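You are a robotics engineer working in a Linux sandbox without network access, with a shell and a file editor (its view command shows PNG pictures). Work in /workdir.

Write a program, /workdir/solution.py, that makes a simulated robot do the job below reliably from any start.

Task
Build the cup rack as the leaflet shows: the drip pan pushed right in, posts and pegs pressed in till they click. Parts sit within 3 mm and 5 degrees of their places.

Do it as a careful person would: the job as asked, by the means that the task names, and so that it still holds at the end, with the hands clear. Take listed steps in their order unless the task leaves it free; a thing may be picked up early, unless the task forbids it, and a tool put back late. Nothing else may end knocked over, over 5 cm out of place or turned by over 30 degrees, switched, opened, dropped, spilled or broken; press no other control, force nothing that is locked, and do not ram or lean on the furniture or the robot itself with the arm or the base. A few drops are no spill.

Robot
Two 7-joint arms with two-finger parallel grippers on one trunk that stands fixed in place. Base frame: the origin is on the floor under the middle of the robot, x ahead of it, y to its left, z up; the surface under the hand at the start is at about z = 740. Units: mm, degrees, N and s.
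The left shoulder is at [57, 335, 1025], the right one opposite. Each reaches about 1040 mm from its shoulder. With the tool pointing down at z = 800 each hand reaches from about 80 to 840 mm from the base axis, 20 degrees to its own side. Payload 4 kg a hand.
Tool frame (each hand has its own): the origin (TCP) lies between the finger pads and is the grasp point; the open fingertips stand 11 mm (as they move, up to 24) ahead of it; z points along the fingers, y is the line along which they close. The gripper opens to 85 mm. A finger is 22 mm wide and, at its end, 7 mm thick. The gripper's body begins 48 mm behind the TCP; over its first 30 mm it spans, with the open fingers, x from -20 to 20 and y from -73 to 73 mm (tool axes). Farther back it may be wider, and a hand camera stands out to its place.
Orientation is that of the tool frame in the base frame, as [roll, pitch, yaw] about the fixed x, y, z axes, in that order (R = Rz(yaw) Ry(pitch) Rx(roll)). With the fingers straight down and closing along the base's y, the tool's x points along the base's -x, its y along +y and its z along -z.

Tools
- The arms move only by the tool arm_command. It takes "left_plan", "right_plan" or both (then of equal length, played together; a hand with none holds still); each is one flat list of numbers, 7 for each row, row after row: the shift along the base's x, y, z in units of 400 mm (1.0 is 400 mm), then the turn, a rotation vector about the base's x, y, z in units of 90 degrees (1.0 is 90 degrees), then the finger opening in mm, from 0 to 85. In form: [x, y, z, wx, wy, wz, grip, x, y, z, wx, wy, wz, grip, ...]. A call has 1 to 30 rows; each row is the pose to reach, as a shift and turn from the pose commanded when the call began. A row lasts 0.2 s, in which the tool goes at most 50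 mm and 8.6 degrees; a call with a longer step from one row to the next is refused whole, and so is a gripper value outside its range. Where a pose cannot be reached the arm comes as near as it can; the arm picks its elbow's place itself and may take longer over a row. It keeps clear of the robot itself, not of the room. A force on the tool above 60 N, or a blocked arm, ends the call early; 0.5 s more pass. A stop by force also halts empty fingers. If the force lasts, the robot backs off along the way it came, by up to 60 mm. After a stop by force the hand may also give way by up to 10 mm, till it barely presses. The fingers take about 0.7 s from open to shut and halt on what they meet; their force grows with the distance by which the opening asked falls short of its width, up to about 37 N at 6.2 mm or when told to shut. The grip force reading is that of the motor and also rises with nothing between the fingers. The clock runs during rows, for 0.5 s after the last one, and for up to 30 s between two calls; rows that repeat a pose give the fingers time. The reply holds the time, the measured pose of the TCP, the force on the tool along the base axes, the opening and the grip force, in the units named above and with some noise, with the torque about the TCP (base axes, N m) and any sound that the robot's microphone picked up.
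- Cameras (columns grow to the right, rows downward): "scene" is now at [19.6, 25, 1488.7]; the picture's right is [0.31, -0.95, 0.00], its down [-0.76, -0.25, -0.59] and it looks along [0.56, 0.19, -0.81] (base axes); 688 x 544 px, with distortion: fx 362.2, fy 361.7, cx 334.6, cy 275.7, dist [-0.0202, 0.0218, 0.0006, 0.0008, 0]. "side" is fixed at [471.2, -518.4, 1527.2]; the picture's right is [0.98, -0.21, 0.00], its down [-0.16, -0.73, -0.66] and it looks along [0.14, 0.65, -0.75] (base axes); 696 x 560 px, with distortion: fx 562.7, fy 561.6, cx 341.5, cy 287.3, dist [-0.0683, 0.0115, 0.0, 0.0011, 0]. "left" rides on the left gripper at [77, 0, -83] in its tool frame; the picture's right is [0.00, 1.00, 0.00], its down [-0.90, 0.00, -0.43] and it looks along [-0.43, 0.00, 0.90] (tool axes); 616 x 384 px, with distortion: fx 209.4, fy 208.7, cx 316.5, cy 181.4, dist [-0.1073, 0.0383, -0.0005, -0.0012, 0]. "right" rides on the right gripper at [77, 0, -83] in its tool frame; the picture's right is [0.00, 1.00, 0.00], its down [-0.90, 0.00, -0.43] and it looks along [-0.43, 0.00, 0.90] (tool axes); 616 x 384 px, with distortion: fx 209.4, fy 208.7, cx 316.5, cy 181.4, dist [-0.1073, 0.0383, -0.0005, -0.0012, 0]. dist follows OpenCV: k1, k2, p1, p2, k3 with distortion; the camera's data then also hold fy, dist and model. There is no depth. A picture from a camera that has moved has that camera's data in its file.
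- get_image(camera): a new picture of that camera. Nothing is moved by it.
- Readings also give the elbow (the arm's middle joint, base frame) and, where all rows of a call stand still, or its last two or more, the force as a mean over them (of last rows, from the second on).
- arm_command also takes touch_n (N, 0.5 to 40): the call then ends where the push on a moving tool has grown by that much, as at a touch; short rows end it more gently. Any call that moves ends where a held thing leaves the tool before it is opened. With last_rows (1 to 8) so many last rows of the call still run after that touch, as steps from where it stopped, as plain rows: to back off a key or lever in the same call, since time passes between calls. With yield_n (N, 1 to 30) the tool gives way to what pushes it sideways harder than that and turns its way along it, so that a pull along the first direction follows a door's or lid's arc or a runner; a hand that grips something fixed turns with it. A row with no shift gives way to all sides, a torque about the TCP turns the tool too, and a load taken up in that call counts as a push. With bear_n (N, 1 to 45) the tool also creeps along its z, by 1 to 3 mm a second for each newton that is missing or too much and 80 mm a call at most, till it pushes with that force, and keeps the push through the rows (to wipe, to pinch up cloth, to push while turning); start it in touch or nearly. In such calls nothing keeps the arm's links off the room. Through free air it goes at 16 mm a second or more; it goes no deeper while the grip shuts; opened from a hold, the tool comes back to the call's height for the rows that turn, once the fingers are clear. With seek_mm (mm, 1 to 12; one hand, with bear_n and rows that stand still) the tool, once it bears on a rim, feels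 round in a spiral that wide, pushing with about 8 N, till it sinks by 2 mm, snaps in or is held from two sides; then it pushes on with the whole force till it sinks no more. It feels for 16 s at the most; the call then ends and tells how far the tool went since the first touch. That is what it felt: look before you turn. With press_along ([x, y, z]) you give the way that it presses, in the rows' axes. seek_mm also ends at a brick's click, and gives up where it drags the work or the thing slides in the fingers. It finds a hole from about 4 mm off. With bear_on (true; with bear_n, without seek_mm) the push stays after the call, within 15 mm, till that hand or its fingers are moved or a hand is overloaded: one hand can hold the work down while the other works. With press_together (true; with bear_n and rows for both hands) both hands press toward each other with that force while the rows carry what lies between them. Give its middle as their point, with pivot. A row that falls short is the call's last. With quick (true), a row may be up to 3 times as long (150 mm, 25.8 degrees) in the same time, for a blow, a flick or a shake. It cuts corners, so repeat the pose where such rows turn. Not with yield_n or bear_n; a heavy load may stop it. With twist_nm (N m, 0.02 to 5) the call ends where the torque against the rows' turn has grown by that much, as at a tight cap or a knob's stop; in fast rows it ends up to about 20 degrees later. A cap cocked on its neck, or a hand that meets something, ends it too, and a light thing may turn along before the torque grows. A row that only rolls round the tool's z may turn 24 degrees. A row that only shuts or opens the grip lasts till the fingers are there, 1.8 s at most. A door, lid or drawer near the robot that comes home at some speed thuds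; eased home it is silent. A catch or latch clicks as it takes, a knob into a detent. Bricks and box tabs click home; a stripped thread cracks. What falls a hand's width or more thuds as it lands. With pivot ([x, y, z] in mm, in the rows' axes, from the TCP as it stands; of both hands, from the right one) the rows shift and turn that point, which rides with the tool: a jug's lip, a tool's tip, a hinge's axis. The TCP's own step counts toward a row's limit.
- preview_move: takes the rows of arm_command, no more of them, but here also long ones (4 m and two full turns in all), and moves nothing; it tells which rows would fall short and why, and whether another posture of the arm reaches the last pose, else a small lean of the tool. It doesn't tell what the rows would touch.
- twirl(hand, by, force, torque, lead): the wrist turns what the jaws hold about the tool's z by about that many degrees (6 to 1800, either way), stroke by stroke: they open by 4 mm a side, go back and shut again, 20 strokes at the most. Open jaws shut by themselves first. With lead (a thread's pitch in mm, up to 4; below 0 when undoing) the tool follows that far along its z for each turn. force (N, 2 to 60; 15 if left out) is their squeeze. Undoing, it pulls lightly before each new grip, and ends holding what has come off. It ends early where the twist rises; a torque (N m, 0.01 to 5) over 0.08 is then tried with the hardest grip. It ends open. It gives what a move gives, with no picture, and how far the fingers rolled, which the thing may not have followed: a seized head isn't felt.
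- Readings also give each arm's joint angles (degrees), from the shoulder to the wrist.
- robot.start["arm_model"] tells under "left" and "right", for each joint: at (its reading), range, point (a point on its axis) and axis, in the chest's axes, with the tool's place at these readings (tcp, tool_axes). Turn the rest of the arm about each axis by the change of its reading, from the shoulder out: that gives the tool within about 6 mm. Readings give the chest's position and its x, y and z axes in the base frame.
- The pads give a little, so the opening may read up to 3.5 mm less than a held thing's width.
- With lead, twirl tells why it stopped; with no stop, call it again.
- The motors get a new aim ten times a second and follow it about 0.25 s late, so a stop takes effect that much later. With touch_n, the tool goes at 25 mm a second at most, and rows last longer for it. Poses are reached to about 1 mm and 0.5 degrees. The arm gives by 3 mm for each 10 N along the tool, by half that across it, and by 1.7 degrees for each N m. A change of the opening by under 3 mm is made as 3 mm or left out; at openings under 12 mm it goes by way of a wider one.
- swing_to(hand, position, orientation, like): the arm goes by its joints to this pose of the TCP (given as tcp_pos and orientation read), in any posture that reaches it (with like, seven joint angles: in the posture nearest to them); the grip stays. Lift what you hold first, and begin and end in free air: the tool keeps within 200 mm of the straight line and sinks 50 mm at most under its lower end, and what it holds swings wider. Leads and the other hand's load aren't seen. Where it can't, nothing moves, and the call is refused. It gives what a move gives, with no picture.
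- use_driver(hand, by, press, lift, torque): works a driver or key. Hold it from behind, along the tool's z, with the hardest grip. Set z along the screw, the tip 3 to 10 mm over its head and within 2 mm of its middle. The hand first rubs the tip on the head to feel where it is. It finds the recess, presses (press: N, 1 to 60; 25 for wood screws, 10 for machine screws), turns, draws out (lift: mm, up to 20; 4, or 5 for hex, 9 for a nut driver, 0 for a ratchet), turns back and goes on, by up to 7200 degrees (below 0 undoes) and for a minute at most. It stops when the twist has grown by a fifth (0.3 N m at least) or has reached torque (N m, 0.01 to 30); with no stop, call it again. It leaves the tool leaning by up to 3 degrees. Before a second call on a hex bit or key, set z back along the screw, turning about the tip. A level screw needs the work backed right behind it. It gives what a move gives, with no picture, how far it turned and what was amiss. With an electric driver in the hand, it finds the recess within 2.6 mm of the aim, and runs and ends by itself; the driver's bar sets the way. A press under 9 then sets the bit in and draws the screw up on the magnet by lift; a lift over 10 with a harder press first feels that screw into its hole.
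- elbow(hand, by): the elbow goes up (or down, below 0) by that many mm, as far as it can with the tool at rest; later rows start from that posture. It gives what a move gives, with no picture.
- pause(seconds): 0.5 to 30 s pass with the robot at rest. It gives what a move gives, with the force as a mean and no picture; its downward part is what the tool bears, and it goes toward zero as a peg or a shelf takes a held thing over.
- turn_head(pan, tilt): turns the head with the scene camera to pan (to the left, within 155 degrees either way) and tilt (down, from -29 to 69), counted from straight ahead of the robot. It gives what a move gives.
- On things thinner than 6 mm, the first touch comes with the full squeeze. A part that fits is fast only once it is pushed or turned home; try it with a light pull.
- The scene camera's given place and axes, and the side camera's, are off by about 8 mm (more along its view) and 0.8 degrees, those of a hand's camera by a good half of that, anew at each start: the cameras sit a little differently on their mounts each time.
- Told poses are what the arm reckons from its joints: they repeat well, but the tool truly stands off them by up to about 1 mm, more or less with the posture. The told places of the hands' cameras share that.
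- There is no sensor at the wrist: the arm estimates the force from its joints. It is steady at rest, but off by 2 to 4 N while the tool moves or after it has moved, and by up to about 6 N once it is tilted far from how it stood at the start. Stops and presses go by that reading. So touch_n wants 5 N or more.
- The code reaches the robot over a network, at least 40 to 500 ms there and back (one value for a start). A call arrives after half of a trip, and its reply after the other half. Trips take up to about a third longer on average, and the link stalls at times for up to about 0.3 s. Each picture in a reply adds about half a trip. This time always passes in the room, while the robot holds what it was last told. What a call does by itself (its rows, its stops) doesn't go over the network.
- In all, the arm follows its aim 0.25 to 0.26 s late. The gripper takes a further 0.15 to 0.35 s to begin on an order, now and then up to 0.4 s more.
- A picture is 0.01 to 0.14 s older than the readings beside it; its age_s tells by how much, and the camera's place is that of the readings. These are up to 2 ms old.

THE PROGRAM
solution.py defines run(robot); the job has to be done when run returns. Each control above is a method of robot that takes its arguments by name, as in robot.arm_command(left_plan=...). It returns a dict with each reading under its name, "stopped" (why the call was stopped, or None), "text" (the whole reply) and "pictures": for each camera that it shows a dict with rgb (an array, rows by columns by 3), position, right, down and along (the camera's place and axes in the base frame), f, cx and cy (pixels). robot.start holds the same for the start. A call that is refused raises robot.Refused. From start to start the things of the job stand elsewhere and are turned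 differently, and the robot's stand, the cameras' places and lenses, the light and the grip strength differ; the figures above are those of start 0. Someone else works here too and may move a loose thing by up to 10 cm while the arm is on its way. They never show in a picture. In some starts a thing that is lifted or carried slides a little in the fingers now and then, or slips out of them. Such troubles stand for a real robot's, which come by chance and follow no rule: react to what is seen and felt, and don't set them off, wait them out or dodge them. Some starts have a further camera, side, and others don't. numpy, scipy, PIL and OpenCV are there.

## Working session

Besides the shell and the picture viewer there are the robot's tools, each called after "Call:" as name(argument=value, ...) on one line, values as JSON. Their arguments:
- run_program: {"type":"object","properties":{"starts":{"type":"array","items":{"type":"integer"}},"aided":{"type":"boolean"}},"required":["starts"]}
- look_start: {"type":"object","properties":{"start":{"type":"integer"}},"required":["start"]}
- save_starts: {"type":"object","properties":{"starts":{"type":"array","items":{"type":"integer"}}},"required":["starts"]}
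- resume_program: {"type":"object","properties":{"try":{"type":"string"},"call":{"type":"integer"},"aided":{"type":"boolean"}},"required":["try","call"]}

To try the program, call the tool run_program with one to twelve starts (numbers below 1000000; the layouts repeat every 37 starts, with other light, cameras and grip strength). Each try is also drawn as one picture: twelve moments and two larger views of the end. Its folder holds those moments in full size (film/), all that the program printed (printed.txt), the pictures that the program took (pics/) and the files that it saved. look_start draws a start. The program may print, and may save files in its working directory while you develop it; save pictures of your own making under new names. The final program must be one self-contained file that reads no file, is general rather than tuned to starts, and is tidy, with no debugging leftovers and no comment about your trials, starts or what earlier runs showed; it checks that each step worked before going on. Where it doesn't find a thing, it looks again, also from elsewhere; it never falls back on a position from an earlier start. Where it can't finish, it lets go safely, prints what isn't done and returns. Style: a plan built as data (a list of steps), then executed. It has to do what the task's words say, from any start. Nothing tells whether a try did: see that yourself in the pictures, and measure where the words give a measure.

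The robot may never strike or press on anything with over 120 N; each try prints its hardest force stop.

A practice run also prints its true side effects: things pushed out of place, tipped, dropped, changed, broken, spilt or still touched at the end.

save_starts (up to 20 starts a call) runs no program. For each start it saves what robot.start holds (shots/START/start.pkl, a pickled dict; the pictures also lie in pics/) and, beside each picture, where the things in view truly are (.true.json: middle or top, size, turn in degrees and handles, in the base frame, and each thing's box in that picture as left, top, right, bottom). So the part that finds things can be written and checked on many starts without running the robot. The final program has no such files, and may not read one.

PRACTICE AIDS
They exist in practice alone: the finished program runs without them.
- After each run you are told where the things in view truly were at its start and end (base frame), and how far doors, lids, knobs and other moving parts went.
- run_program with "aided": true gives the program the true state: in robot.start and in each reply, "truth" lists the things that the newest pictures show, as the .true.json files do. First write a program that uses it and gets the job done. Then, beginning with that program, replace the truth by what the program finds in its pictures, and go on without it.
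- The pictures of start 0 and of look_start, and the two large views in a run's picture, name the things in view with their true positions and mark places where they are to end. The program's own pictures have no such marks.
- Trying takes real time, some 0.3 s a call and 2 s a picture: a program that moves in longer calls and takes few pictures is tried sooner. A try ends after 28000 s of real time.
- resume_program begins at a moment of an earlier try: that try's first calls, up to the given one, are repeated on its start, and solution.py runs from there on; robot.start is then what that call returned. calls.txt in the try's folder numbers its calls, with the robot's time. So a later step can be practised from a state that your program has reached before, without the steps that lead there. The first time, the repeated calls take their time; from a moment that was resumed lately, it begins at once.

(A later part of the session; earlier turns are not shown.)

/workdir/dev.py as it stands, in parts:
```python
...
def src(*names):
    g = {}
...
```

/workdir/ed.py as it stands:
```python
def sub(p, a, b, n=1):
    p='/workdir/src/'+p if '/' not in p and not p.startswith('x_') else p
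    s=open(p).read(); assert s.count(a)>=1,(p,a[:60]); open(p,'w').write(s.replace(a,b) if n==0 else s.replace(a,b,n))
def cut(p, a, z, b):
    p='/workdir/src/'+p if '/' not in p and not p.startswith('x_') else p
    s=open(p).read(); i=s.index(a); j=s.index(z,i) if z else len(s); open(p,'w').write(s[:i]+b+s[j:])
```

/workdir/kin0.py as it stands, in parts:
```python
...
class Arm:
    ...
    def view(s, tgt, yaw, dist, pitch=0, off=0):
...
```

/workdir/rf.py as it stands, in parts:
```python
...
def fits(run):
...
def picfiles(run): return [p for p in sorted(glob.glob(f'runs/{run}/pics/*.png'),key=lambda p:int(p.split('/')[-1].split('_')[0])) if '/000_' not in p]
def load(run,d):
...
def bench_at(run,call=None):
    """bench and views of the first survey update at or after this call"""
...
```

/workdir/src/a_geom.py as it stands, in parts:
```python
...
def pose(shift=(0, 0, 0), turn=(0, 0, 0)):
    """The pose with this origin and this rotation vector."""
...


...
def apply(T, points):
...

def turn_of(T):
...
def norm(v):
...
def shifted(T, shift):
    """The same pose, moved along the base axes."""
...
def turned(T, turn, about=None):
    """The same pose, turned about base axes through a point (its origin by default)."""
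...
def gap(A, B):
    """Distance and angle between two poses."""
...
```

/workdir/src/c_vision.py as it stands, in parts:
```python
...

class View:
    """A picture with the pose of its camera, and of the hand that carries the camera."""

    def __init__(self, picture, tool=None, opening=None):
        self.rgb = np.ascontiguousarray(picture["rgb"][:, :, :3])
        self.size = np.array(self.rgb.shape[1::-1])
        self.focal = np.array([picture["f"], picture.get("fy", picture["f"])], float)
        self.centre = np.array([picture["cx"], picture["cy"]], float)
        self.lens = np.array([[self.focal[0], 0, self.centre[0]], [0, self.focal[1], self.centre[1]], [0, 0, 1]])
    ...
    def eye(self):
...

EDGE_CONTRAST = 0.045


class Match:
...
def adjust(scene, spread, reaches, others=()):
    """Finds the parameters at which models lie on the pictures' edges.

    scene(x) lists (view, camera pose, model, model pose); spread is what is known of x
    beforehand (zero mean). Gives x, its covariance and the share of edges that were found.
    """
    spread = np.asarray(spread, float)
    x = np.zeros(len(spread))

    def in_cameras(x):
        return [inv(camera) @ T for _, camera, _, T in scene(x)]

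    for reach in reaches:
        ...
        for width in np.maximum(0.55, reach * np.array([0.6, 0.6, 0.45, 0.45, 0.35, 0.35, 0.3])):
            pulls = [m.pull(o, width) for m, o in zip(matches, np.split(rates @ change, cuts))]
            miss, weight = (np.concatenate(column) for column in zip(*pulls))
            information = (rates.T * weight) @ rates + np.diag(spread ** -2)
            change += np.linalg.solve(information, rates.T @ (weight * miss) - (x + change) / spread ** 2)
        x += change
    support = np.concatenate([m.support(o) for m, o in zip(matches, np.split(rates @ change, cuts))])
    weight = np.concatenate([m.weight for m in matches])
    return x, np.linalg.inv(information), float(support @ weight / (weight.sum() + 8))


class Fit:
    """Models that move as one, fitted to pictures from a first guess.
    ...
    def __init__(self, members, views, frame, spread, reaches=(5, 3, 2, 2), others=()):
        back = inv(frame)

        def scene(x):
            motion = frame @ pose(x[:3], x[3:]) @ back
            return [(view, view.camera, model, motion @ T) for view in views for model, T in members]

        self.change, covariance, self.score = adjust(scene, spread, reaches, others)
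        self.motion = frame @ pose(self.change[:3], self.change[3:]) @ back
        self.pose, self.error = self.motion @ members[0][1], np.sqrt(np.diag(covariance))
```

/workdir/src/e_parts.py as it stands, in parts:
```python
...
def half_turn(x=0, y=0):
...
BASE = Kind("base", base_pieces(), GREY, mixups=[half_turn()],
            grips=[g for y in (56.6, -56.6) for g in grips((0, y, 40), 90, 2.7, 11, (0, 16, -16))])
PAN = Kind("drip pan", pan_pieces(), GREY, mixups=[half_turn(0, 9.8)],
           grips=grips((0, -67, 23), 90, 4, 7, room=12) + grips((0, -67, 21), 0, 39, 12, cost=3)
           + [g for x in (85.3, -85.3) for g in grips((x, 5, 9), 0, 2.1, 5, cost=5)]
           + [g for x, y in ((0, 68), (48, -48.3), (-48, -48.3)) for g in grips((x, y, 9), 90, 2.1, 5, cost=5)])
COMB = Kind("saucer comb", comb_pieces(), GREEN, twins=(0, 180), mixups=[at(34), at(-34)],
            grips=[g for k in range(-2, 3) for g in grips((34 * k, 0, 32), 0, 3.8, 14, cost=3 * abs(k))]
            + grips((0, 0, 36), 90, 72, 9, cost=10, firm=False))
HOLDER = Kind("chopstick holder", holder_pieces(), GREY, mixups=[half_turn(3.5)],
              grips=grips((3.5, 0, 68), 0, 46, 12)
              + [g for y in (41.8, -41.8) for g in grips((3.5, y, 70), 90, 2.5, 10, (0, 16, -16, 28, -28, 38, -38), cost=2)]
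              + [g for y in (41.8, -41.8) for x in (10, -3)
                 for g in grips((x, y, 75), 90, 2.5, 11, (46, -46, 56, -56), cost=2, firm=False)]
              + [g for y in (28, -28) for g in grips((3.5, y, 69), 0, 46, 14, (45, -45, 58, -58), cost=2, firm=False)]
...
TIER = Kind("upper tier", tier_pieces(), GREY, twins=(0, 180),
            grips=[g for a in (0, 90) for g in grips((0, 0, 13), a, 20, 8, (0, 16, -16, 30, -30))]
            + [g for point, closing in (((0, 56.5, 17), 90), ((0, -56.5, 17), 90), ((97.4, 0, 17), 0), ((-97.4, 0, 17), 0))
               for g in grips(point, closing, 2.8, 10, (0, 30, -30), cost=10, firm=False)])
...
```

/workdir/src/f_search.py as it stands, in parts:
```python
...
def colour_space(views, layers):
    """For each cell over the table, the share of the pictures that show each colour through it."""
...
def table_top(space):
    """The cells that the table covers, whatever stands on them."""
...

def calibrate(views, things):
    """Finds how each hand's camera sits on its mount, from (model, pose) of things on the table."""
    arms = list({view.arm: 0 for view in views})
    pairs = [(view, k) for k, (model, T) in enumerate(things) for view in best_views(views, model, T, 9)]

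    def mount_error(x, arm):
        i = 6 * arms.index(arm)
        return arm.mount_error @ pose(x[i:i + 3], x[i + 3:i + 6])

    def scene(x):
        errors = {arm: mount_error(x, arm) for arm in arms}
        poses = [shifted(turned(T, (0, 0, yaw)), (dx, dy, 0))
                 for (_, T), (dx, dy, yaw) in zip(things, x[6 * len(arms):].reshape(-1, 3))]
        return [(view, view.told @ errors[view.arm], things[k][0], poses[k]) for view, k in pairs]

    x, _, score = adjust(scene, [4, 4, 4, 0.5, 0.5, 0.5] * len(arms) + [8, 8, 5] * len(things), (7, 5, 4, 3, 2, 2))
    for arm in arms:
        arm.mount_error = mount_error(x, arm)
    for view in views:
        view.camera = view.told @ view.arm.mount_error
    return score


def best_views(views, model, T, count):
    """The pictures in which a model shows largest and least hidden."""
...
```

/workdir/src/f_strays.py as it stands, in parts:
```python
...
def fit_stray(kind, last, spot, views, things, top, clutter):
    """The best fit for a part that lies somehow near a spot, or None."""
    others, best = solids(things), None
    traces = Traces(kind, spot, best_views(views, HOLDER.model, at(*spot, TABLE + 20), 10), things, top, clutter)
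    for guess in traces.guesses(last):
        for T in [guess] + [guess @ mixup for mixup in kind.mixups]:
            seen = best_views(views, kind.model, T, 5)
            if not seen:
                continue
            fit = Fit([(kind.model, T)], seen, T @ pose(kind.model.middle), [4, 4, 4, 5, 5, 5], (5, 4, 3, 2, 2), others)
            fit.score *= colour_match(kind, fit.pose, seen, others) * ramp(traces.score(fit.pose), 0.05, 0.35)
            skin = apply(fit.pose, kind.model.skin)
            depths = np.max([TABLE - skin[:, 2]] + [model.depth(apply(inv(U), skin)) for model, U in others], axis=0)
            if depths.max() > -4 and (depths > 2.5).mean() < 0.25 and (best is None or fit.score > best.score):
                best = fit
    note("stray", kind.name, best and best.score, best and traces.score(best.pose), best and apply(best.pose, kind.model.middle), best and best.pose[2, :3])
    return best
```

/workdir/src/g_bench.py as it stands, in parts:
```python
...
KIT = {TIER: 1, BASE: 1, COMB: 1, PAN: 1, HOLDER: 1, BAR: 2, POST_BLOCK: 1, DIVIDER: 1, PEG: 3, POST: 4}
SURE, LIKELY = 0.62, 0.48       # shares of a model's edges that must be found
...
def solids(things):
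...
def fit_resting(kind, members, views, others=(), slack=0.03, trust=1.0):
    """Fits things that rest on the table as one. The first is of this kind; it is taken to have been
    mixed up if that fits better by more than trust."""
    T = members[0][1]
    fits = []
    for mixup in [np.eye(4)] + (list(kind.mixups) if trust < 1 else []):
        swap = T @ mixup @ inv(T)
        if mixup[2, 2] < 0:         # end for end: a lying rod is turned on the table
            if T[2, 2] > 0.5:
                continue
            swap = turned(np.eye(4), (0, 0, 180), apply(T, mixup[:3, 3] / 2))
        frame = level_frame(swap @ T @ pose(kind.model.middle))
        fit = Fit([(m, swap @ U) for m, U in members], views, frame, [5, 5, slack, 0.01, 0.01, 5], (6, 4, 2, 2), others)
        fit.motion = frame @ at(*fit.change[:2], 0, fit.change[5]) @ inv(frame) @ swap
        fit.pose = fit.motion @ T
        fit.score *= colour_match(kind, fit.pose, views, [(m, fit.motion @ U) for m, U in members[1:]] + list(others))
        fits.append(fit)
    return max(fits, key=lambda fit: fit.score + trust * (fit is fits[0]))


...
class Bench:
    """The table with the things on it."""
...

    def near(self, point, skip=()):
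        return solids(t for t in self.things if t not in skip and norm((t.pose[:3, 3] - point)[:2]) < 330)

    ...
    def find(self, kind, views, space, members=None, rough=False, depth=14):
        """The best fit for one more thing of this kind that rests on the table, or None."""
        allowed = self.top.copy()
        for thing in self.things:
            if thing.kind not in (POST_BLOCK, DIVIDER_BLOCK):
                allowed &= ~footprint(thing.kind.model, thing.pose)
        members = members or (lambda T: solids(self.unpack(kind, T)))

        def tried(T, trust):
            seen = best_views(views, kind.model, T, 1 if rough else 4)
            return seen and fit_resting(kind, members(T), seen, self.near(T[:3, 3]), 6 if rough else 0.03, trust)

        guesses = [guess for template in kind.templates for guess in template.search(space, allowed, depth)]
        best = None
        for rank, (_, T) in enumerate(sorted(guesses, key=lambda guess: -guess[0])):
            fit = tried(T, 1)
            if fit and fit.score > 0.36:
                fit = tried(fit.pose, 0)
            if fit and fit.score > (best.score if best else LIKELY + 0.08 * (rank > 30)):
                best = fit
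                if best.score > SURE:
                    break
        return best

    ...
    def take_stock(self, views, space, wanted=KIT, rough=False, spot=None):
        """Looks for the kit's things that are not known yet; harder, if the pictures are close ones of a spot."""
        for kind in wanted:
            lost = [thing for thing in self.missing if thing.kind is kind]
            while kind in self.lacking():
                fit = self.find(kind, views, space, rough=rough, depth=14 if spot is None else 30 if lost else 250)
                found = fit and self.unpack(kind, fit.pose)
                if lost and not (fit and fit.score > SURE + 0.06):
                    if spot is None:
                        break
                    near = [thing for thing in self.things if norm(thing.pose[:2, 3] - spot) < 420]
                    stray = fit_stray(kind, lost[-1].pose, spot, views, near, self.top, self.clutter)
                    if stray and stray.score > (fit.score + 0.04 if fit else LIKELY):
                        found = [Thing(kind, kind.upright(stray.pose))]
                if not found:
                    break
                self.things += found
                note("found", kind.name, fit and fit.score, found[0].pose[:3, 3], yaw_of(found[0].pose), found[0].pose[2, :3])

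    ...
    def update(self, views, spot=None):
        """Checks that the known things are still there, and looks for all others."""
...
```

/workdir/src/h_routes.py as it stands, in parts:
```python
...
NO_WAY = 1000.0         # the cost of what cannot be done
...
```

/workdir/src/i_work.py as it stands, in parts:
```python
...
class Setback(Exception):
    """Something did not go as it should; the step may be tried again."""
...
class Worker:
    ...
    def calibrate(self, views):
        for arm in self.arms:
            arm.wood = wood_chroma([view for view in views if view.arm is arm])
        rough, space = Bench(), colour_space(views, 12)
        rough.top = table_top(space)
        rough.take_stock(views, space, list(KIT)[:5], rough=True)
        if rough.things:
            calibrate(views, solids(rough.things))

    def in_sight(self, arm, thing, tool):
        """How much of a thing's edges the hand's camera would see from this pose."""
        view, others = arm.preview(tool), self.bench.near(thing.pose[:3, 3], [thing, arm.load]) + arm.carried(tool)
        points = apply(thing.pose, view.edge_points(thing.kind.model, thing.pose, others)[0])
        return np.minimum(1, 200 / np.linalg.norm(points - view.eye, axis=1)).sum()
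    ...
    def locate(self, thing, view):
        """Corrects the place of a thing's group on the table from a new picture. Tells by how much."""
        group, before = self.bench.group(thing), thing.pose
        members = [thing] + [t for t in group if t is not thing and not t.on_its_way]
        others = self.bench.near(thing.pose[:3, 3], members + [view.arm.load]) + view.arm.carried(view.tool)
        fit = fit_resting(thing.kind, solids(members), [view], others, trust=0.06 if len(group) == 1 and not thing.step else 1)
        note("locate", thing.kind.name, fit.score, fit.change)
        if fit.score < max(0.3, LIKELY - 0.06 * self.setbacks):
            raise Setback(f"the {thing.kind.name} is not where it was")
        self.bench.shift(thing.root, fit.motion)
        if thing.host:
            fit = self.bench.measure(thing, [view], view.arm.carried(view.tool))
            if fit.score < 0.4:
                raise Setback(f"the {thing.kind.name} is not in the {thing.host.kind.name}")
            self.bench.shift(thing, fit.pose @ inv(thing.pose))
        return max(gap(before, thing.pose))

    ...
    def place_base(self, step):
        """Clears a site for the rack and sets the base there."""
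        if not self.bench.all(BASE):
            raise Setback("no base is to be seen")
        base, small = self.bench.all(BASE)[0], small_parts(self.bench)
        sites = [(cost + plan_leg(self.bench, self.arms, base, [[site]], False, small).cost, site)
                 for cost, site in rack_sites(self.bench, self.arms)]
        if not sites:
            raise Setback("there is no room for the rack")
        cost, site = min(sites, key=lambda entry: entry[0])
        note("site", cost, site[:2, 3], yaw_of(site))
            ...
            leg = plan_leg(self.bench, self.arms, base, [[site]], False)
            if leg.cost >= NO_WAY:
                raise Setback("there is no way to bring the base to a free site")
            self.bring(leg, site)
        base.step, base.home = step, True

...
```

View /workdir/v/a.png

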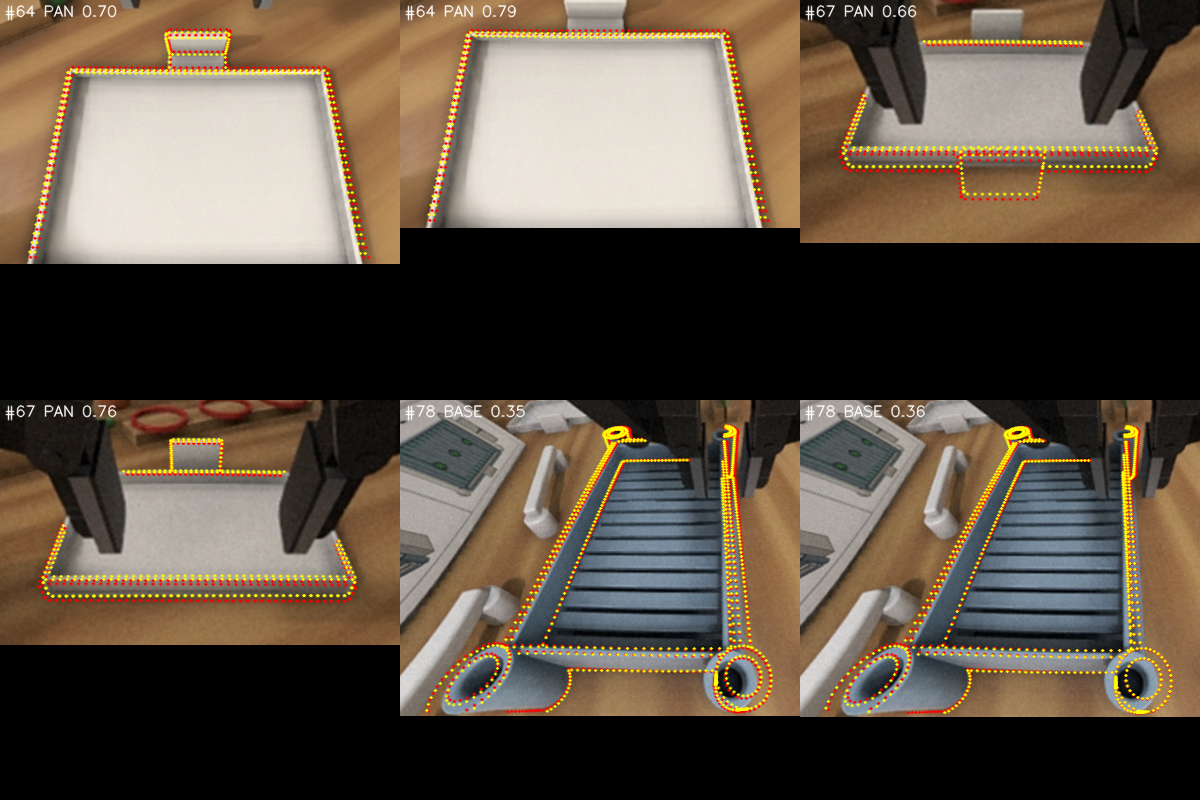

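```bash
cd /workdir && for s in 26 23; do grep -E "^#2[0-3] .*found" runs/020_start$s/log.txt | cut -c1-75 | head -11; done; grep -h "true-est" runs/020_start26/log.txt | sed -n 5,22p | cut -c1-130; grep -E "locate" runs/020_start26/log.txt | cut -c1-90 | head -20
```

```text
#21 21s found upper tier 0.82 [482.6 460.7 740.0] 64.91 [0.0 0.0 1.0]
#21 21s found base 0.80 [578.8 139.8 740.0] -103.68 [0.0 0.0 1.0]
#21 21s found saucer comb 0.85 [760.2 489.6 740.0] 170.80 [0.0 0.0 1.0]
#21 21s found drip pan 0.78 [765.2 -152.1 740.0] 178.86 [0.0 0.0 1.0]
#21 21s found chopstick holder 0.72 [723.3 -311.3 740.0] -123.92 [0.0 0.0 1
#21 21s found upper tier 0.55 [489.5 457.4 740.0] 64.61 [0.0 0.0 1.0]
#21 21s found base 0.65 [582.2 147.6 740.0] -103.90 [0.0 0.0 1.0]
#21 21s found saucer comb 0.69 [753.5 493.4 740.0] 170.73 [0.0 0.0 1.0]
#21 21s found drip pan 0.64 [761.4 -147.9 740.0] 178.78 [0.0 0.0 1.0]
#21 21s found chopstick holder 0.72 [725.7 -307.8 740.0] -123.89 [0.0 0.0 1
#21 21s found carrying bar 0.67 [724.4 96.1 740.0] 5.87 [0.0 0.0 1.0]
#23 40s found upper tier 0.85 [472.3 532.7 740.0] 89.15 [0.0 0.0 1.0]
#23 40s found base 0.85 [443.9 249.5 740.0] -115.61 [0.0 0.0 1.0]
#23 40s found saucer comb 0.89 [717.5 630.3 740.0] 36.63 [0.0 0.0 1.0]
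#23 40s found drip pan 0.80 [775.8 -121.3 740.0] 147.47 [0.0 0.0 1.0]
#23 40s found chopstick holder 0.79 [377.3 -44.3 740.0] -159.28 [0.0 0.0 1.
#23 40s found upper tier 0.77 [469.3 533.0 740.0] 89.01 [0.0 0.0 1.0]
#23 40s found base 0.84 [447.1 248.9 740.0] -115.54 [0.0 0.0 1.0]
#23 40s found saucer comb 0.87 [719.9 630.1 740.0] 36.55 [0.0 0.0 1.0]
#23 40s found drip pan 0.75 [769.1 -127.1 740.0] 147.04 [0.0 0.0 1.0]
#23 40s found chopstick holder 0.69 [373.8 -49.2 740.0] 20.85 [0.0 0.0 1.0]
#23 40s found carrying bar 0.72 [693.2 369.5 740.0] 81.77 [0.0 0.0 1.0]
#125 317s       true-est [1.2 -0.4 8.2] tilt 1/0.0 yaw -0.2
#129 322s    DONE base true-est [-0.0 -0.8 -0.0] tilt 0/0.0 yaw -0.3 | host None
#137 340s       true-est [0.4 -0.0 -0.1] tilt 0/0.2 yaw -0.2
#139 347s       true-est [0.5 0.6 -0.1] tilt 0/0.2 yaw -0.3
#141 349s       true-est [0.2 0.5 0.4] tilt 0/0.2 yaw 0.3
#146 359s    DONE drip pan true-est [-0.8 -0.3 -0.1] tilt 0/0.3 yaw 0.6 | host true-est [-0.2 -0.3 -0.0] tilt 0/0.0 yaw -0.4
#155 377s       true-est [0.2 2.1 -0.1] tilt 0/0.2 yaw 0.1
#157 382s       true-est [-1.3 1.3 0.6] tilt 0/0.3 yaw -0.5
#158 382s       true-est [-1.5 1.2 0.7] tilt 0/0.2 yaw -0.7
#203 490s       true-est [0.3 -0.4 0.3] tilt 0/0.2 yaw 0.0
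#205 497s       true-est [1.0 0.4 0.3] tilt 0/0.1 yaw 0.3
#207 499s       true-est [1.0 -0.6 0.0] tilt 0/0.1 yaw -0.3
#212 506s    DONE saucer comb true-est [1.3 0.4 0.0] tilt 0/0.4 yaw 0.4 | host true-est [0.5 0.5 -0.0] tilt 0/0.0 yaw -0.5
#219 518s       true-est [0.9 -0.1 0.5] tilt 0/0.2 yaw 0.3
#221 524s       true-est [0.8 0.1 -0.2] tilt 0/0.3 yaw 0.3
#223 526s       true-est [0.8 0.2 -0.4] tilt 0/0.2 yaw -0.2
#228 533s    DONE chopstick holder true-est [0.8 -0.2 -0.0] tilt 2/2.3 yaw -0.3 | host true-est [1.1 -0.0 -0.0] tilt 0/0.0 yaw -0.
#237 552s       true-est [-1.9 -6.4 0.5] tilt 0/5.3 yaw 1.2
#25 57s locate base 0.53 [4.1 -1.4 -0.0 0.0 0.0 0.4]
#78 202s locate base 0.35 [1.2 -0.2 -0.0 -0.0 0.0 0.9]
#117 306s locate base 0.54 [3.4 -0.8 0.0 0.0 0.0 -0.2]
#129 322s locate base 0.42 [2.0 -0.2 -0.0 0.0 0.0 0.3]
#132 335s locate drip pan 0.74 [0.1 0.1 -0.0 0.0 0.0 -0.0]
#139 347s locate base 0.71 [0.3 -0.4 -0.0 0.0 -0.0 -0.6]
#141 349s locate base 0.54 [0.3 -0.3 -0.0 -0.0 -0.0 -0.5]
#146 359s locate base 0.80 [2.6 -1.8 -0.0 0.0 0.0 0.2]
#150 371s locate saucer comb 0.50 [-1.7 -2.6 -0.0 -0.0 0.0 1.1]
#157 382s locate base 0.46 [0.8 0.2 -0.0 0.0 0.0 0.6]
#198 484s locate saucer comb 0.85 [0.2 0.9 0.0 -0.0 0.0 -0.1]
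#205 497s locate base 0.82 [-0.7 -0.6 0.0 -0.0 -0.0 -0.0]
#207 499s locate base 0.82 [-0.2 -0.1 0.0 -0.0 -0.0 0.0]
#212 506s locate base 0.87 [0.0 -0.1 0.0 -0.0 -0.0 -0.0]
#214 511s locate chopstick holder 0.73 [-0.0 -0.2 -0.0 -0.0 -0.0 -0.3]
#221 524s locate base 0.82 [0.5 0.4 0.0 0.0 -0.0 -0.0]
#223 526s locate base 0.81 [-0.1 0.0 0.0 0.0 -0.0 -0.0]
#228 533s locate base 0.82 [0.1 0.1 0.0 0.0 -0.0 0.1]
#232 545s locate divider 0.62 [2.6 2.1 -0.0 0.0 0.0 1.1]
```

```bash
cd /workdir && cat > t30.py <<'EOF'
"""t30.py RUN... : calibration tests"""
import rf, time
from rf import *
G=src('a_geom','b_hand','c_vision','d_arm','e_parts','f_search','f_strays','g_bench','h_routes','i_work'); rf.__dict__.update(G); rf.G=G; globals().update(G)
def fresh(run):
    b,views=rf.bench_at(run,0); arms=list({v.arm:0 for v in views}); 
    for a in arms: a.mount_error=np.eye(4)
    used={v.arm:inv(v.told)@v.camera for v in views}
    for v in views: v.camera=v.told
    return views,arms,used
def vec(T): return np.r_[T[:3,3],turn_of(T)].round(2)
def quality(views,arms,things):
    out=[]
    for a in arms:
        ss=[]
        for m,T in things:
            vs=best_views([v for v in views if v.arm is a],m,T,7)
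            if len(vs)>=3: ss.append(Fit([(m,T)],vs,pose(T[:3,3]),[3,3,.01,.01,.01,2],(4,3,2,2)).score)
        out.append(np.round(ss,2).tolist())
    return out
if __name__=='__main__':
  for run in sys.argv[1:]:
    views,arms,used=fresh(run); w=Worker.__new__(Worker); w.arms=arms; t0=time.time(); w.calibrate(views); t=time.time()-t0
    b,_=rf.bench_at(run,0); things=solids(t for t in b.things if t.kind in (BASE,TIER,COMB,PAN,HOLDER))
    print(run,round(t,1),*[vec(a.mount_error) for a in arms],'moved',[round(max(gap(a.mount_error,used[a])),1) for a in arms],quality(views,arms,things),flush=True)
EOF
python3 t30.py 020_start2{1,2,3,4,5,6,7,8,9} 020_start30
```

```text
Traceback (most recent call last):
  File "/workdir/t30.py", line 23, in <module>
    views,arms,used=fresh(run); w=Worker.__new__(Worker); w.arms=arms; t0=time.time(); w.calibrate(views); t=time.time()-t0
                                                                                       ~~~~~~~~~~~^^^^^^^
  File "i_work", line 88, in calibrate
  File "g_bench", line 156, in take_stock
NameError: name 'note' is not defined. Did you mean: 'None'?
```

```bash
cd /workdir && sed -i "s/'i_work'); rf/'i_work'); G['note']=lambda *a:None; rf/" t30.py && python3 t30.py 020_start2{1,2,3,4,5,6,7,8,9} 020_start30 | sed 's/  */ /g'
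```

```text
020_start21 4.3 [-2.55 3.62 -9.81 -0.19 0.36 0.46] [ 2.46 -0.35 6.14 0.22 -0.07 0.12] moved [0.0, 0.0] [[0.86, 0.85, 0.87, 0.81], [0.72, 0.75, 0.83]]
020_start22 4.8 [ 4.06 3.87 -5.24 -0.4 0.28 -0.41] [ 0.71 5.55 0.88 -0.18 0.18 0.36] moved [0.0, 0.0] [[0.77, 0.75, 0.83, 0.67], [0.63, 0.63, 0.64]]
020_start23 3.8 [ 4.65 1.44 3.95 0.44 -0.26 -0.12] [ 0.25 -1.82 2.98 -0.72 -0.05 0.06] moved [0.0, 0.0] [[0.85, 0.81, 0.86, 0.73], [0.62, 0.71]]
020_start24 3.9 [ 1.03 1.63 2.12 0.28 -0.1 0.47] [-0.77 2.18 -0.65 0.31 -0.42 -0.23] moved [0.0, 0.0] [[0.83, 0.81], [0.74, 0.73, 0.74]]
020_start25 4.1 [ 0.53 0.59 6.16 -0.35 0.07 0.07] [-0.02 -1.58 -8.04 0.01 0.15 0.31] moved [0.0, 0.0] [[0.81, 0.78, 0.86, 0.64], [0.75, 0.7, 0.75]]
020_start26 4.1 [11.01 -1.67 -1.76 -1.01 -0.72 -0.27] [-2.68 -0.75 -4.82 -0. -0.1 -0.16] moved [0.0, 0.0] [[0.55, 0.64, 0.68], [0.74, 0.62, 0.7]]
020_start27 3.9 [ 1.95 -1.09 -8.04 -0.07 0.43 0.1 ] [ 0.94 3.51 1. -0.31 0.27 -0.21] moved [0.0, 0.0] [[0.77, 0.78, 0.84, 0.69], [0.71, 0.75]]
020_start28 3.9 [ 3.03 -2.38 -4.2 0.38 0.05 0.18] [ 1.63 1.01 3.46 -0.3 -0.13 -0.03] moved [0.0, 0.0] [[0.88, 0.86, 0.86], [0.72, 0.7, 0.72]]
020_start29 4.2 [-0.58 -4.72 -3.09 -0.22 0.38 -0.02] [-1.28 -2.01 4.44 -0.11 -0.15 -0.3 ] moved [0.0, 0.0] [[0.71, 0.73, 0.67, 0.61], [0.75, 0.74, 0.8]]
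020_start30 3.7 [-2.29 0.37 -3.3 0.09 -0.18 -0.02] [-0.03 -3.65 1.69 0.37 -0.18 0.14] moved [0.0, 0.0] [[0.84, 0.79, 0.84, 0.7], [0.76, 0.8, 0.85]]
```

```bash
cd /workdir && cat > t31.py <<'EOF'
from t30 import *
import t30
def cal(views, things, reaches, start, spread=(4,4,4,.5,.5,.5)):
    arm=views[0].arm
    for v in views: v.camera=v.told
    pairs = [(view, k) for k, (model, T) in enumerate(things) for view in best_views(views, model, T, 7)]
    def scene(x):
        E=pose(x[:3]+start[:3],x[3:6]+start[3:])
        poses = [shifted(turned(T, (0, 0, yaw)), (dx, dy, 0)) for (_, T), (dx, dy, yaw) in zip(things, x[6:].reshape(-1, 3))]
        return [(view, view.told @ E, things[k][0], poses[k]) for view, k in pairs]
    x,c,score=adjust(scene,list(spread)+[8,8,5]*len(things),reaches)
    return (x[:6]+start).round(2),round(score,3),np.sqrt(np.diag(c))[:6].round(2)
for run in sys.argv[1:]:
    views,arms,used=fresh(run); rough, space = Bench(), colour_space(views, 12); rough.top = table_top(space); rough.take_stock(views, space, list(KIT)[:5], rough=True)
    for a in arms:
        vs=[v for v in views if v.arm is a]; print(run,a.name,vec(used[a]))
        for reaches in ((7,5,4,3,2,2),(12,10,8,7,5,4,3,2,2),(7,7,7,5,5,4,4,3,3,2,2)):
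            t0=time.time(); print('    ',reaches[:3],*cal(vs,solids(rough.things),reaches,np.zeros(6)),round(time.time()-t0,1))
EOF
python3 t31.py 020_start26 020_start23 020_start22 020_start29| sed 's/  */ /g'
```

```text
020_start26 left [11.01 -1.67 -1.76 -1.01 -0.72 -0.27]
 (7, 5, 4) [10.81 -3. -1.44 -1.14 -0.76 -0.4 ] 0.575 [0.13 0.13 0.07 0.02 0.02 0.01] 0.9
 (12, 10, 8) [ 3.27 4.44 -6.08 -0.33 0.56 0.4 ] 0.803 [0.13 0.14 0.07 0.02 0.02 0.01] 1.5
 (7, 7, 7) [ 3.28 4.42 -6.09 -0.33 0.56 0.4 ] 0.805 [0.13 0.13 0.07 0.02 0.02 0.01] 1.7
020_start26 right [-2.68 -0.75 -4.82 -0. -0.1 -0.16]
 (7, 5, 4) [-2.71 -0.33 -5.91 0.06 -0.06 -0.25] 0.672 [0.11 0.15 0.12 0.02 0.01 0.03] 0.6
 (12, 10, 8) [-2.72 -0.39 -5.95 0.04 -0.05 -0.25] 0.672 [0.11 0.15 0.12 0.02 0.01 0.03] 1.1
 (7, 7, 7) [-2.7 -0.32 -5.92 0.06 -0.06 -0.25] 0.672 [0.11 0.15 0.12 0.02 0.01 0.03] 1.2
020_start23 left [ 4.65 1.44 3.95 0.44 -0.26 -0.12]
 (7, 5, 4) [ 4.77 1.44 3.63 0.43 -0.28 -0.14] 0.824 [0.09 0.1 0.06 0.01 0.01 0.01] 0.9
 (12, 10, 8) [ 4.76 1.44 3.63 0.43 -0.28 -0.14] 0.823 [0.09 0.1 0.06 0.01 0.01 0.01] 1.5
 (7, 7, 7) [ 4.76 1.44 3.63 0.43 -0.28 -0.14] 0.823 [0.09 0.1 0.06 0.01 0.01 0.01] 1.7
020_start23 right [ 0.25 -1.82 2.98 -0.72 -0.05 0.06]
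 (7, 5, 4) [ 0.61 1.27 -0.77 -0.45 0.03 -0.34] 0.764 [0.27 0.22 0.18 0.03 0.04 0.04] 0.3
 (12, 10, 8) [ 0.65 1.27 -0.76 -0.45 0.03 -0.34] 0.764 [0.27 0.22 0.18 0.03 0.04 0.04] 0.6
 (7, 7, 7) [ 0.62 1.28 -0.76 -0.45 0.03 -0.34] 0.764 [0.27 0.22 0.18 0.03 0.04 0.04] 0.6
020_start22 left [ 4.06 3.87 -5.24 -0.4 0.28 -0.41]
 (7, 5, 4) [ 4.81 3.37 -5.16 -0.49 0.17 -0.4 ] 0.553 [0.16 0.22 0.1 0.03 0.02 0.02] 0.6
 (12, 10, 8) [ 5.66 3.77 -5.71 -0.44 0.1 -0.4 ] 0.579 [0.16 0.22 0.1 0.03 0.02 0.02] 0.9
 (7, 7, 7) [ 5.17 3.57 -5.4 -0.46 0.16 -0.44] 0.58 [0.16 0.21 0.1 0.03 0.02 0.02] 1.1
020_start22 right [ 0.71 5.55 0.88 -0.18 0.18 0.36]
 (7, 5, 4) [ 0.72 5.64 0.68 -0.18 0.18 0.37] 0.635 [0.27 0.22 0.15 0.03 0.04 0.03] 0.4
 (12, 10, 8) [ 0.73 5.65 0.68 -0.18 0.17 0.37] 0.635 [0.27 0.22 0.15 0.03 0.04 0.03] 0.6
 (7, 7, 7) [ 0.72 5.66 0.69 -0.17 0.18 0.37] 0.635 [0.27 0.22 0.15 0.03 0.04 0.03] 0.7
020_start29 left [-0.58 -4.72 -3.09 -0.22 0.38 -0.02]
 (7, 5, 4) [-0.17 -4.97 -3.47 -0.27 0.31 0.03] 0.724 [0.09 0.12 0.07 0.02 0.01 0.01] 0.9
 (12, 10, 8) [-0.18 -4.98 -3.46 -0.27 0.31 0.03] 0.724 [0.09 0.12 0.07 0.02 0.01 0.01] 1.6
 (7, 7, 7) [-0.17 -4.97 -3.46 -0.27 0.31 0.03] 0.724 [0.09 0.12 0.07 0.02 0.01 0.01] 1.7
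020_start29 right [-1.28 -2.01 4.44 -0.11 -0.15 -0.3 ]
 (7, 5, 4) [-1.31 -1.58 3.12 -0.06 -0.15 -0.27] 0.783 [0.11 0.15 0.15 0.02 0.01 0.03] 0.4
 (12, 10, 8) [-1.31 -1.58 3.13 -0.06 -0.15 -0.26] 0.783 [0.11 0.15 0.15 0.02 0.01 0.03] 0.7
 (7, 7, 7) [-1.31 -1.58 3.12 -0.06 -0.15 -0.27] 0.782 [0.11 0.15 0.15 0.02 0.01 0.03] 0.8
```

```bash
cd /workdir && python3 - <<'EOF'
from ed import *
sub('f_search.py','''    x, _, score = adjust(scene, [4, 4, 4, 0.5, 0.5, 0.5] * len(arms) + [8, 8, 5] * len(things), (7, 5, 4, 3, 2, 2))''',
'''    x, _, score = adjust(scene, [4, 4, 4, 0.5, 0.5, 0.5] * len(arms) + [8, 8, 5] * len(things), reaches)''')
sub('f_search.py','def calibrate(views, things):','def calibrate(views, things, reaches):')
sub('f_search.py','''    pairs = [(view, k) for k, (model, T) in enumerate(things) for view in best_views(views, model, T, 9)]''',
'''    pairs = [(view, k) for k, (model, T) in enumerate(things) for arm in arms
             for view in best_views([view for view in views if view.arm is arm], model, T, 7)]''')
sub('i_work.py','''        if rough.things:
            calibrate(views, solids(rough.things))
''','''        if rough.things:
            calibrate(views, solids(rough.things), (12, 10, 8, 7, 6, 5, 4, 3, 2, 2))
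        self.bench.update(views)
        if self.bench.things:
            calibrate(views, solids(self.bench.things), (7, 6, 5, 4, 3, 2, 2))
        self.bench = Bench()
''')
EOF
cat > t32.py <<'EOF'
from t30 import *
def closeups(run,arms,used,errs):
    """mean score of close locate fits with each calibration"""
    out={a:[] for a in arms}; seen=set(); views0=rf.bench_at(run,0)[1]
    pics=picfiles(run)
    for d in rf.fits(run):
        if d['call'] in seen or d['spread'][0]!=5 or d['score']<0.3 or d['members'][0][0] not in ('BASE','PAN','COMB','HOLDER','TIER'): continue
        seen.add(d['call']); a=[a for a in arms if a.name in pics[d['views'][0][0]]][0]
        if len(out[a])>=7: continue
        mem,vs,oth=rf.load(run,d); mem=[(m,d['motion']@T) for m,T in mem]; row=[]
        for E in errs[a]:
            vs[0].camera=vs[0].told@E; row.append(Fit(mem,vs,pose(mem[0][1][:3,3]),[5,5,.03,.01,.01,5],(8,6,4,2,2),oth).score)
        out[a].append(row)
    return [np.mean(out[a],axis=0).round(2) if out[a] else None for a in arms]
for run in sys.argv[1:]:
    views,arms,used=fresh(run); w=Worker.__new__(Worker); w.arms=arms; w.bench=Bench(); errs={a:[used[a]] for a in arms}
    _c=calibrate
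    def spy(*a):
        s=_c(*a)
        for arm in arms: errs[arm].append(arm.mount_error)
    G['calibrate']=spy; t0=time.time(); w.calibrate(views); t=time.time()-t0; G['calibrate']=_c
    print(run,round(t),*[vec(a.mount_error).round(1) for a in arms],'moved',[[round(gap(E,errs[a][-1])[0],1) for E in errs[a][:2]] for a in arms],*closeups(run,arms,used,errs),flush=True)
EOF
(python3 t32.py 020_start2{1,2,3,4,5} > o1.txt 2>&1 & python3 t32.py 020_start2{6,7,8,9} 020_start30 > o2.txt 2>&1; wait); cat o1.txt o2.txt | sed 's/  */ /g'
```

```text
020_start21 30 [-2.5 3.6 -9.8 -0.2 0.4 0.4] [ 2. -0.5 6. 0.2 -0. 0.1] moved [[0.1, 0.1], [0.5, 0.5]] [0.8 0.79 0.8 ] [0.8 0.8 0.8]
020_start22 45 [ 5.8 3.9 -5.4 -0.5 0.1 -0.4] [ 1.2 5. 1.4 -0.3 0.1 0.4] moved [[1.7, 1.2], [0.9, 0.9]] [0.82 0.81 0.82] [0.72 0.72 0.74]
020_start23 28 [ 4.8 1.8 4.1 0.5 -0.3 -0.2] [-0.8 -0.5 3.7 -0.6 0.1 -0. ] moved [[0.4, 0.4], [1.9, 1.9]] [0.71 0.71 0.71] [0.7 0.69 0.7 ]
020_start24 27 [ 1.1 1.5 2.2 0.3 -0.1 0.5] [-1.1 1.5 -0.1 0.2 -0.4 -0.3] moved [[0.2, 0.2], [0.9, 0.9]] [0.82 0.82 0.83] [0.68 0.68 0.72]
020_start25 26 [ 0.6 0.6 5.9 -0.3 0. 0.2] [-0. -2.6 -7.3 -0.1 0.1 0.3] moved [[0.3, 0.3], [1.2, 1.1]] [0.78 0.78 0.78] [0.8 0.81 0.78]
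020_start26 32 [ 3.5 4.2 -6. -0.4 0.5 0.4] [-3.3 -0.9 -4.2 -0. -0. -0.2] moved [[10.5, 0.5], [0.9, 0.5]] [0.49 0.83 0.83] [0.76 0.75 0.74]
020_start27 44 [ 2.2 -1.2 -8.2 -0.1 0.4 0.1] [ 0.4 2.9 1.4 -0.4 0.3 -0.2] moved [[0.3, 0.3], [0.9, 0.7]] [0.83 0.83 0.82] [0.79 0.79 0.8 ]
020_start28 28 [ 3.2 -2.5 -4.2 0.4 0. 0.2] [ 1.4 0.7 4. -0.3 -0.1 -0. ] moved [[0.2, 0.2], [0.7, 0.7]] [0.83 0.83 0.84] [0.71 0.71 0.75]
020_start29 29 [-0.5 -4.8 -3. -0.2 0.4 -0.1] [-1.5 -1.9 4.1 -0.1 -0.1 -0.3] moved [[0.1, 0.2], [0.4, 0.4]] [0.74 0.74 0.74] [0.79 0.79 0.79]
020_start30 25 [-2. 0.3 -3.1 0.1 -0.2 -0.1] [ 0.1 -3.5 1.9 0.4 -0.2 0.2] moved [[0.3, 0.3], [0.3, 0.3]] [0.81 0.81 0.81] [0.82 0.82 0.82]
```

```bash
cd /workdir && python3 - <<'EOF'
from ed import *
sub('c_vision.py','''    beforehand (zero mean). Gives x, its covariance and the share of edges that were found.''','''    beforehand (zero mean). Gives x, the share of the edges that were found, and their number.''')
sub('c_vision.py','''    return x, np.linalg.inv(information), float(support @ weight / (weight.sum() + 8))''','''    return x, float(support @ weight / (weight.sum() + 8)), weight.sum() + 8''')
sub('c_vision.py','''        self.change, covariance, self.score = adjust(scene, spread, reaches, others)
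        self.motion = frame @ pose(self.change[:3], self.change[3:]) @ back
        self.pose, self.error = self.motion @ members[0][1], np.sqrt(np.diag(covariance))
''','''        self.change, self.score, edges = adjust(scene, spread, reaches, others)
        self.motion = frame @ pose(self.change[:3], self.change[3:]) @ back
        self.pose, self.edges = self.motion @ members[0][1], edges / len(views)
        self.middle = apply(self.pose, members[0][0].middle)

    def beats(self, rival, margin=0.0):
        """Whether it is the better fit. At one and the same place, the one that explains more edges is."""
        if norm(self.middle - rival.middle) > 24:
            return self.score > rival.score + margin
        return (self.score - LUCK) * self.edges > (rival.score - LUCK + margin) * rival.edges
''')
sub('c_vision.py','''EDGE_CONTRAST = 0.045

''','''''')
sub('c_vision.py','''class View:''','''EDGE_CONTRAST = 0.045       # the change of brightness across a pixel at which an edge counts half
LUCK = 0.3                  # the share of a model's edges that may be found where there is no such thing


class View:''')
sub('f_search.py','x, _, score = adjust(scene','x = adjust(scene')
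sub('f_search.py','len(things), reaches)','len(things), reaches)[0]')
sub('f_search.py','''        view.camera = view.told @ view.arm.mount_error
    return score
''','''        view.camera = view.told @ view.arm.mount_error
''')
sub('g_bench.py','''    fits = []
    for mixup in''','''    best = None
    for mixup in''')
sub('g_bench.py','''        fits.append(fit)
    return max(fits, key=lambda fit: fit.score + trust * (fit is fits[0]))''','''        if best is None or fit.beats(best, trust):
            best = fit
    return best''')
sub('g_bench.py','''                if lost and not (fit and fit.score > SURE + 0.06):''','''                unmoved = fit and any(norm(apply(t.pose, kind.model.middle) - fit.middle) < 4 for t in lost)
                if lost and not (unmoved or fit and fit.score > SURE + 0.06):''')
sub('g_bench.py','''if stray and stray.score > (fit.score + 0.04 if fit else LIKELY):''','''if stray and stray.score > LIKELY and (not fit or stray.beats(fit, 0.04)):''')
sub('g_bench.py','''    def near(self, point''','''    def forget(self, thing):
        """Has a thing looked for anew."""
        self.things.remove(thing)
        self.missing.append(thing)

    def near(self, point''')
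sub('f_strays.py','(best is None or fit.score > best.score)','(best is None or fit.beats(best))')
sub('e_parts.py','''mixups=[half_turn(3.5)],''','''
              mixups=[half_turn(3.5), pose((7, 0, 80), (0, 180, 0)), pose((0, 0, 80), (180, 0, 0))],''')
sub('e_parts.py','GREY, \n','GREY,\n')
sub('i_work.py','trust=0.06 if','trust=0.04 if')
sub('i_work.py','''        if leg.cost >= NO_WAY:
            raise Setback(f"there is no way to bring the {step.kind.name} to its place")''','''        if leg.cost >= NO_WAY:
            if not leg.thing.host:
                self.bench.forget(leg.thing)
            raise Setback(f"there is no way to bring the {step.kind.name} to its place")''')
sub('i_work.py','''        self.bench.update(views)
        if self.bench.things:
            calibrate(views, solids(self.bench.things), (7, 6, 5, 4, 3, 2, 2))
        self.bench = Bench()
''','''        self.bench.update(views)
        if self.bench.things:
            calibrate(views, solids(self.bench.things), (7, 6, 5, 4, 3, 2, 2))
''')
EOF
grep -h inspect runs/020_start{21,24,27,28,30}/log.txt | cut -d' ' -f4- | sort | awk '{k=$1} k!=p{printf "\n%s: ",k; p=k} {sub(/^[a-z ]+/,""); printf "%s | ", $0}' | cut -c1-420; grep -c "travel" runs/020_start25/log.txt; grep -A8 "look round" runs/020_start25/log.txt | tail -9 | cut -c1-140
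```

```text
carrying: 0.64 194 [0.1 0.0 -0.8] 0.16 | 0.65 118 [-0.1 0.2 0.1] 0.13 | 0.65 196 [-0.2 0.1 -0.3] 0.27 | 0.65 204 [-0.2 -0.1 0.4] 0.26 | 0.67 132 [0.1 0.2 -0.1] 0.16 | 0.67 320 [-0.5 -0.2 0.0] 0.58 | 0.70 188 [0.3 0.3 -0.8] 0.38 | 0.73 225 [0.5 0.5 0.1] 0.25 | 0.76 581 [0.3 -0.1 -0.1] 0.89 | 0.80 367 [0.2 0.0 0.5] 0.23 | 
chopstick: 0.76 322 [1.1 0.7 -0.1] 1.57 | 0.78 353 [0.0 -0.0 0.2] 2.25 | 0.81 271 [-0.4 0.7 -0.2] 2.26 | 0.81 331 [-0.0 0.7 0.1] 1.85 | 0.81 460 [-0.2 -0.4 0.7] 2.08 | 
divider: 0.26 23 [-0.0 -0.1 1.2] 0.12 | 0.34 19 [0.1 -0.0 0.5] 0.09 | 0.41 36 [-0.0 0.4 1.9] 0.32 | 0.45 28 [0.0 0.1 -0.0] 0.06 | 0.77 51 [-0.0 0.1 0.7] 0.16 | 
drip: 0.43 0 [-0.0 -112.2 -0.0] 0.11 | 0.76 238 [0.5 0.0 0.0] 0.09 | 0.77 162 [1.4 -0.1 0.0] 0.27 | 0.78 403 [0.5 -0.6 0.4] 0.54 | 0.80 186 [-0.5 -0.8 -0.0] 0.32 | 
peg: 0.26 134 [-0.0 -0.0 5.7] 0.01 | 0.38 184 [-0.0 -0.1 0.3] 0.14 | 0.45 272 [0.1 0.3 -1.7] 0.21 | 0.48 279 [0.2 0.2 0.2] 0.10 | 0.55 167 [-0.6 0.0 0.6] 0.23 | 0.55 257 [0.4 -0.4 0.1] 0.53 | 0.56 176 [0.3 -0.2 -0.4] 0.08 | 0.59 200 [0.2 0.0 0.4] 0.28 | 0.68 128 [-0.1 0.1 0.3] 0.17 | 0.69 120 [0.0 -0.0 -0.3] 0.01 | 0.69 388 [-0.3 -0.2 0.2] 0.29 | 0.70 385 [-0.3 -0.3 0.5] 0.34 | 0.71 258 [-0.0 -0.1 0.7] 0.33 | 0.71 27
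post: 0.16 0 [-0.0 -0.0 24.2] 0.02 | 0.25 0 [0.4 0.3 27.5] 0.57 | 0.28 10 [0.2 0.0 25.3] 0.16 | 0.43 11 [0.2 -0.0 18.7] 0.03 | 0.54 50 [0.3 0.2 5.3] 0.22 | 0.56 32 [-0.3 0.1 3.0] 0.06 | 0.59 35 [-0.1 0.1 3.6] 0.06 | 0.62 52 [0.1 0.1 2.9] 0.13 | 0.65 34 [0.1 -0.3 1.7] 0.11 | 0.67 58 [0.1 -0.0 2.0] 0.06 | 0.67 79 [-0.2 -0.0 4.5] 0.23 | 0.70 59 [-0.0 0.0 2.2] 0.08 | 0.70 74 [-0.1 0.2 -0.0] 0.02 | 0.74 31 [-0.2 0.5 3.2] 
saucer: 0.78 297 [1.4 0.5 0.1] 0.30 | 0.79 335 [-0.4 -1.1 0.6] 0.37 | 0.81 260 [1.0 -0.1 0.3] 0.36 | 0.84 260 [0.3 0.1 0.1] 0.20 | 0.87 601 [0.6 1.1 0.0] 0.29 | 
upper: 0.57 996 [-0.7 -0.1 1.5] 0.37 | 0.62 810 [0.4 -0.6 0.8] 0.35 | 0.63 855 [-0.1 -0.4 0.9] 0.26 | 0.70 1817 [0.2 -0.4 0.8] 0.35 | 0.75 1155 [0.7 0.5 0.7] 0.35 | 
57
#375 723s look round [424.5 120.1] []
#375 723s    path 328.19 0 286.33 997.22
#376 728s travel left [299.1 -9.1 912.9] (0.80 0.15) [29.5 27.8 -35.8 103.1 19.5 55.5 60.6]
#378 729s elbow [35.5 25.7 -26.7 103.4 14.0 54.2 65.8]
#378 729s    path 245.59 0 226.51 912.50
#379 732s travel left [508.6 -39.0 850.0] (0.75 0.26) [37.3 47.0 -4.1 72.2 3.7 60.8 20.0]
#380 732s    path 237.32 0 216.10 916.79
#381 735s travel left [601.8 150.9 916.8] (1.28 0.28) [24.6 41.3 12.5 70.6 -8.9 69.0 -21.5]
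#382 735s    path 229.50 0 216.80 973.95
```

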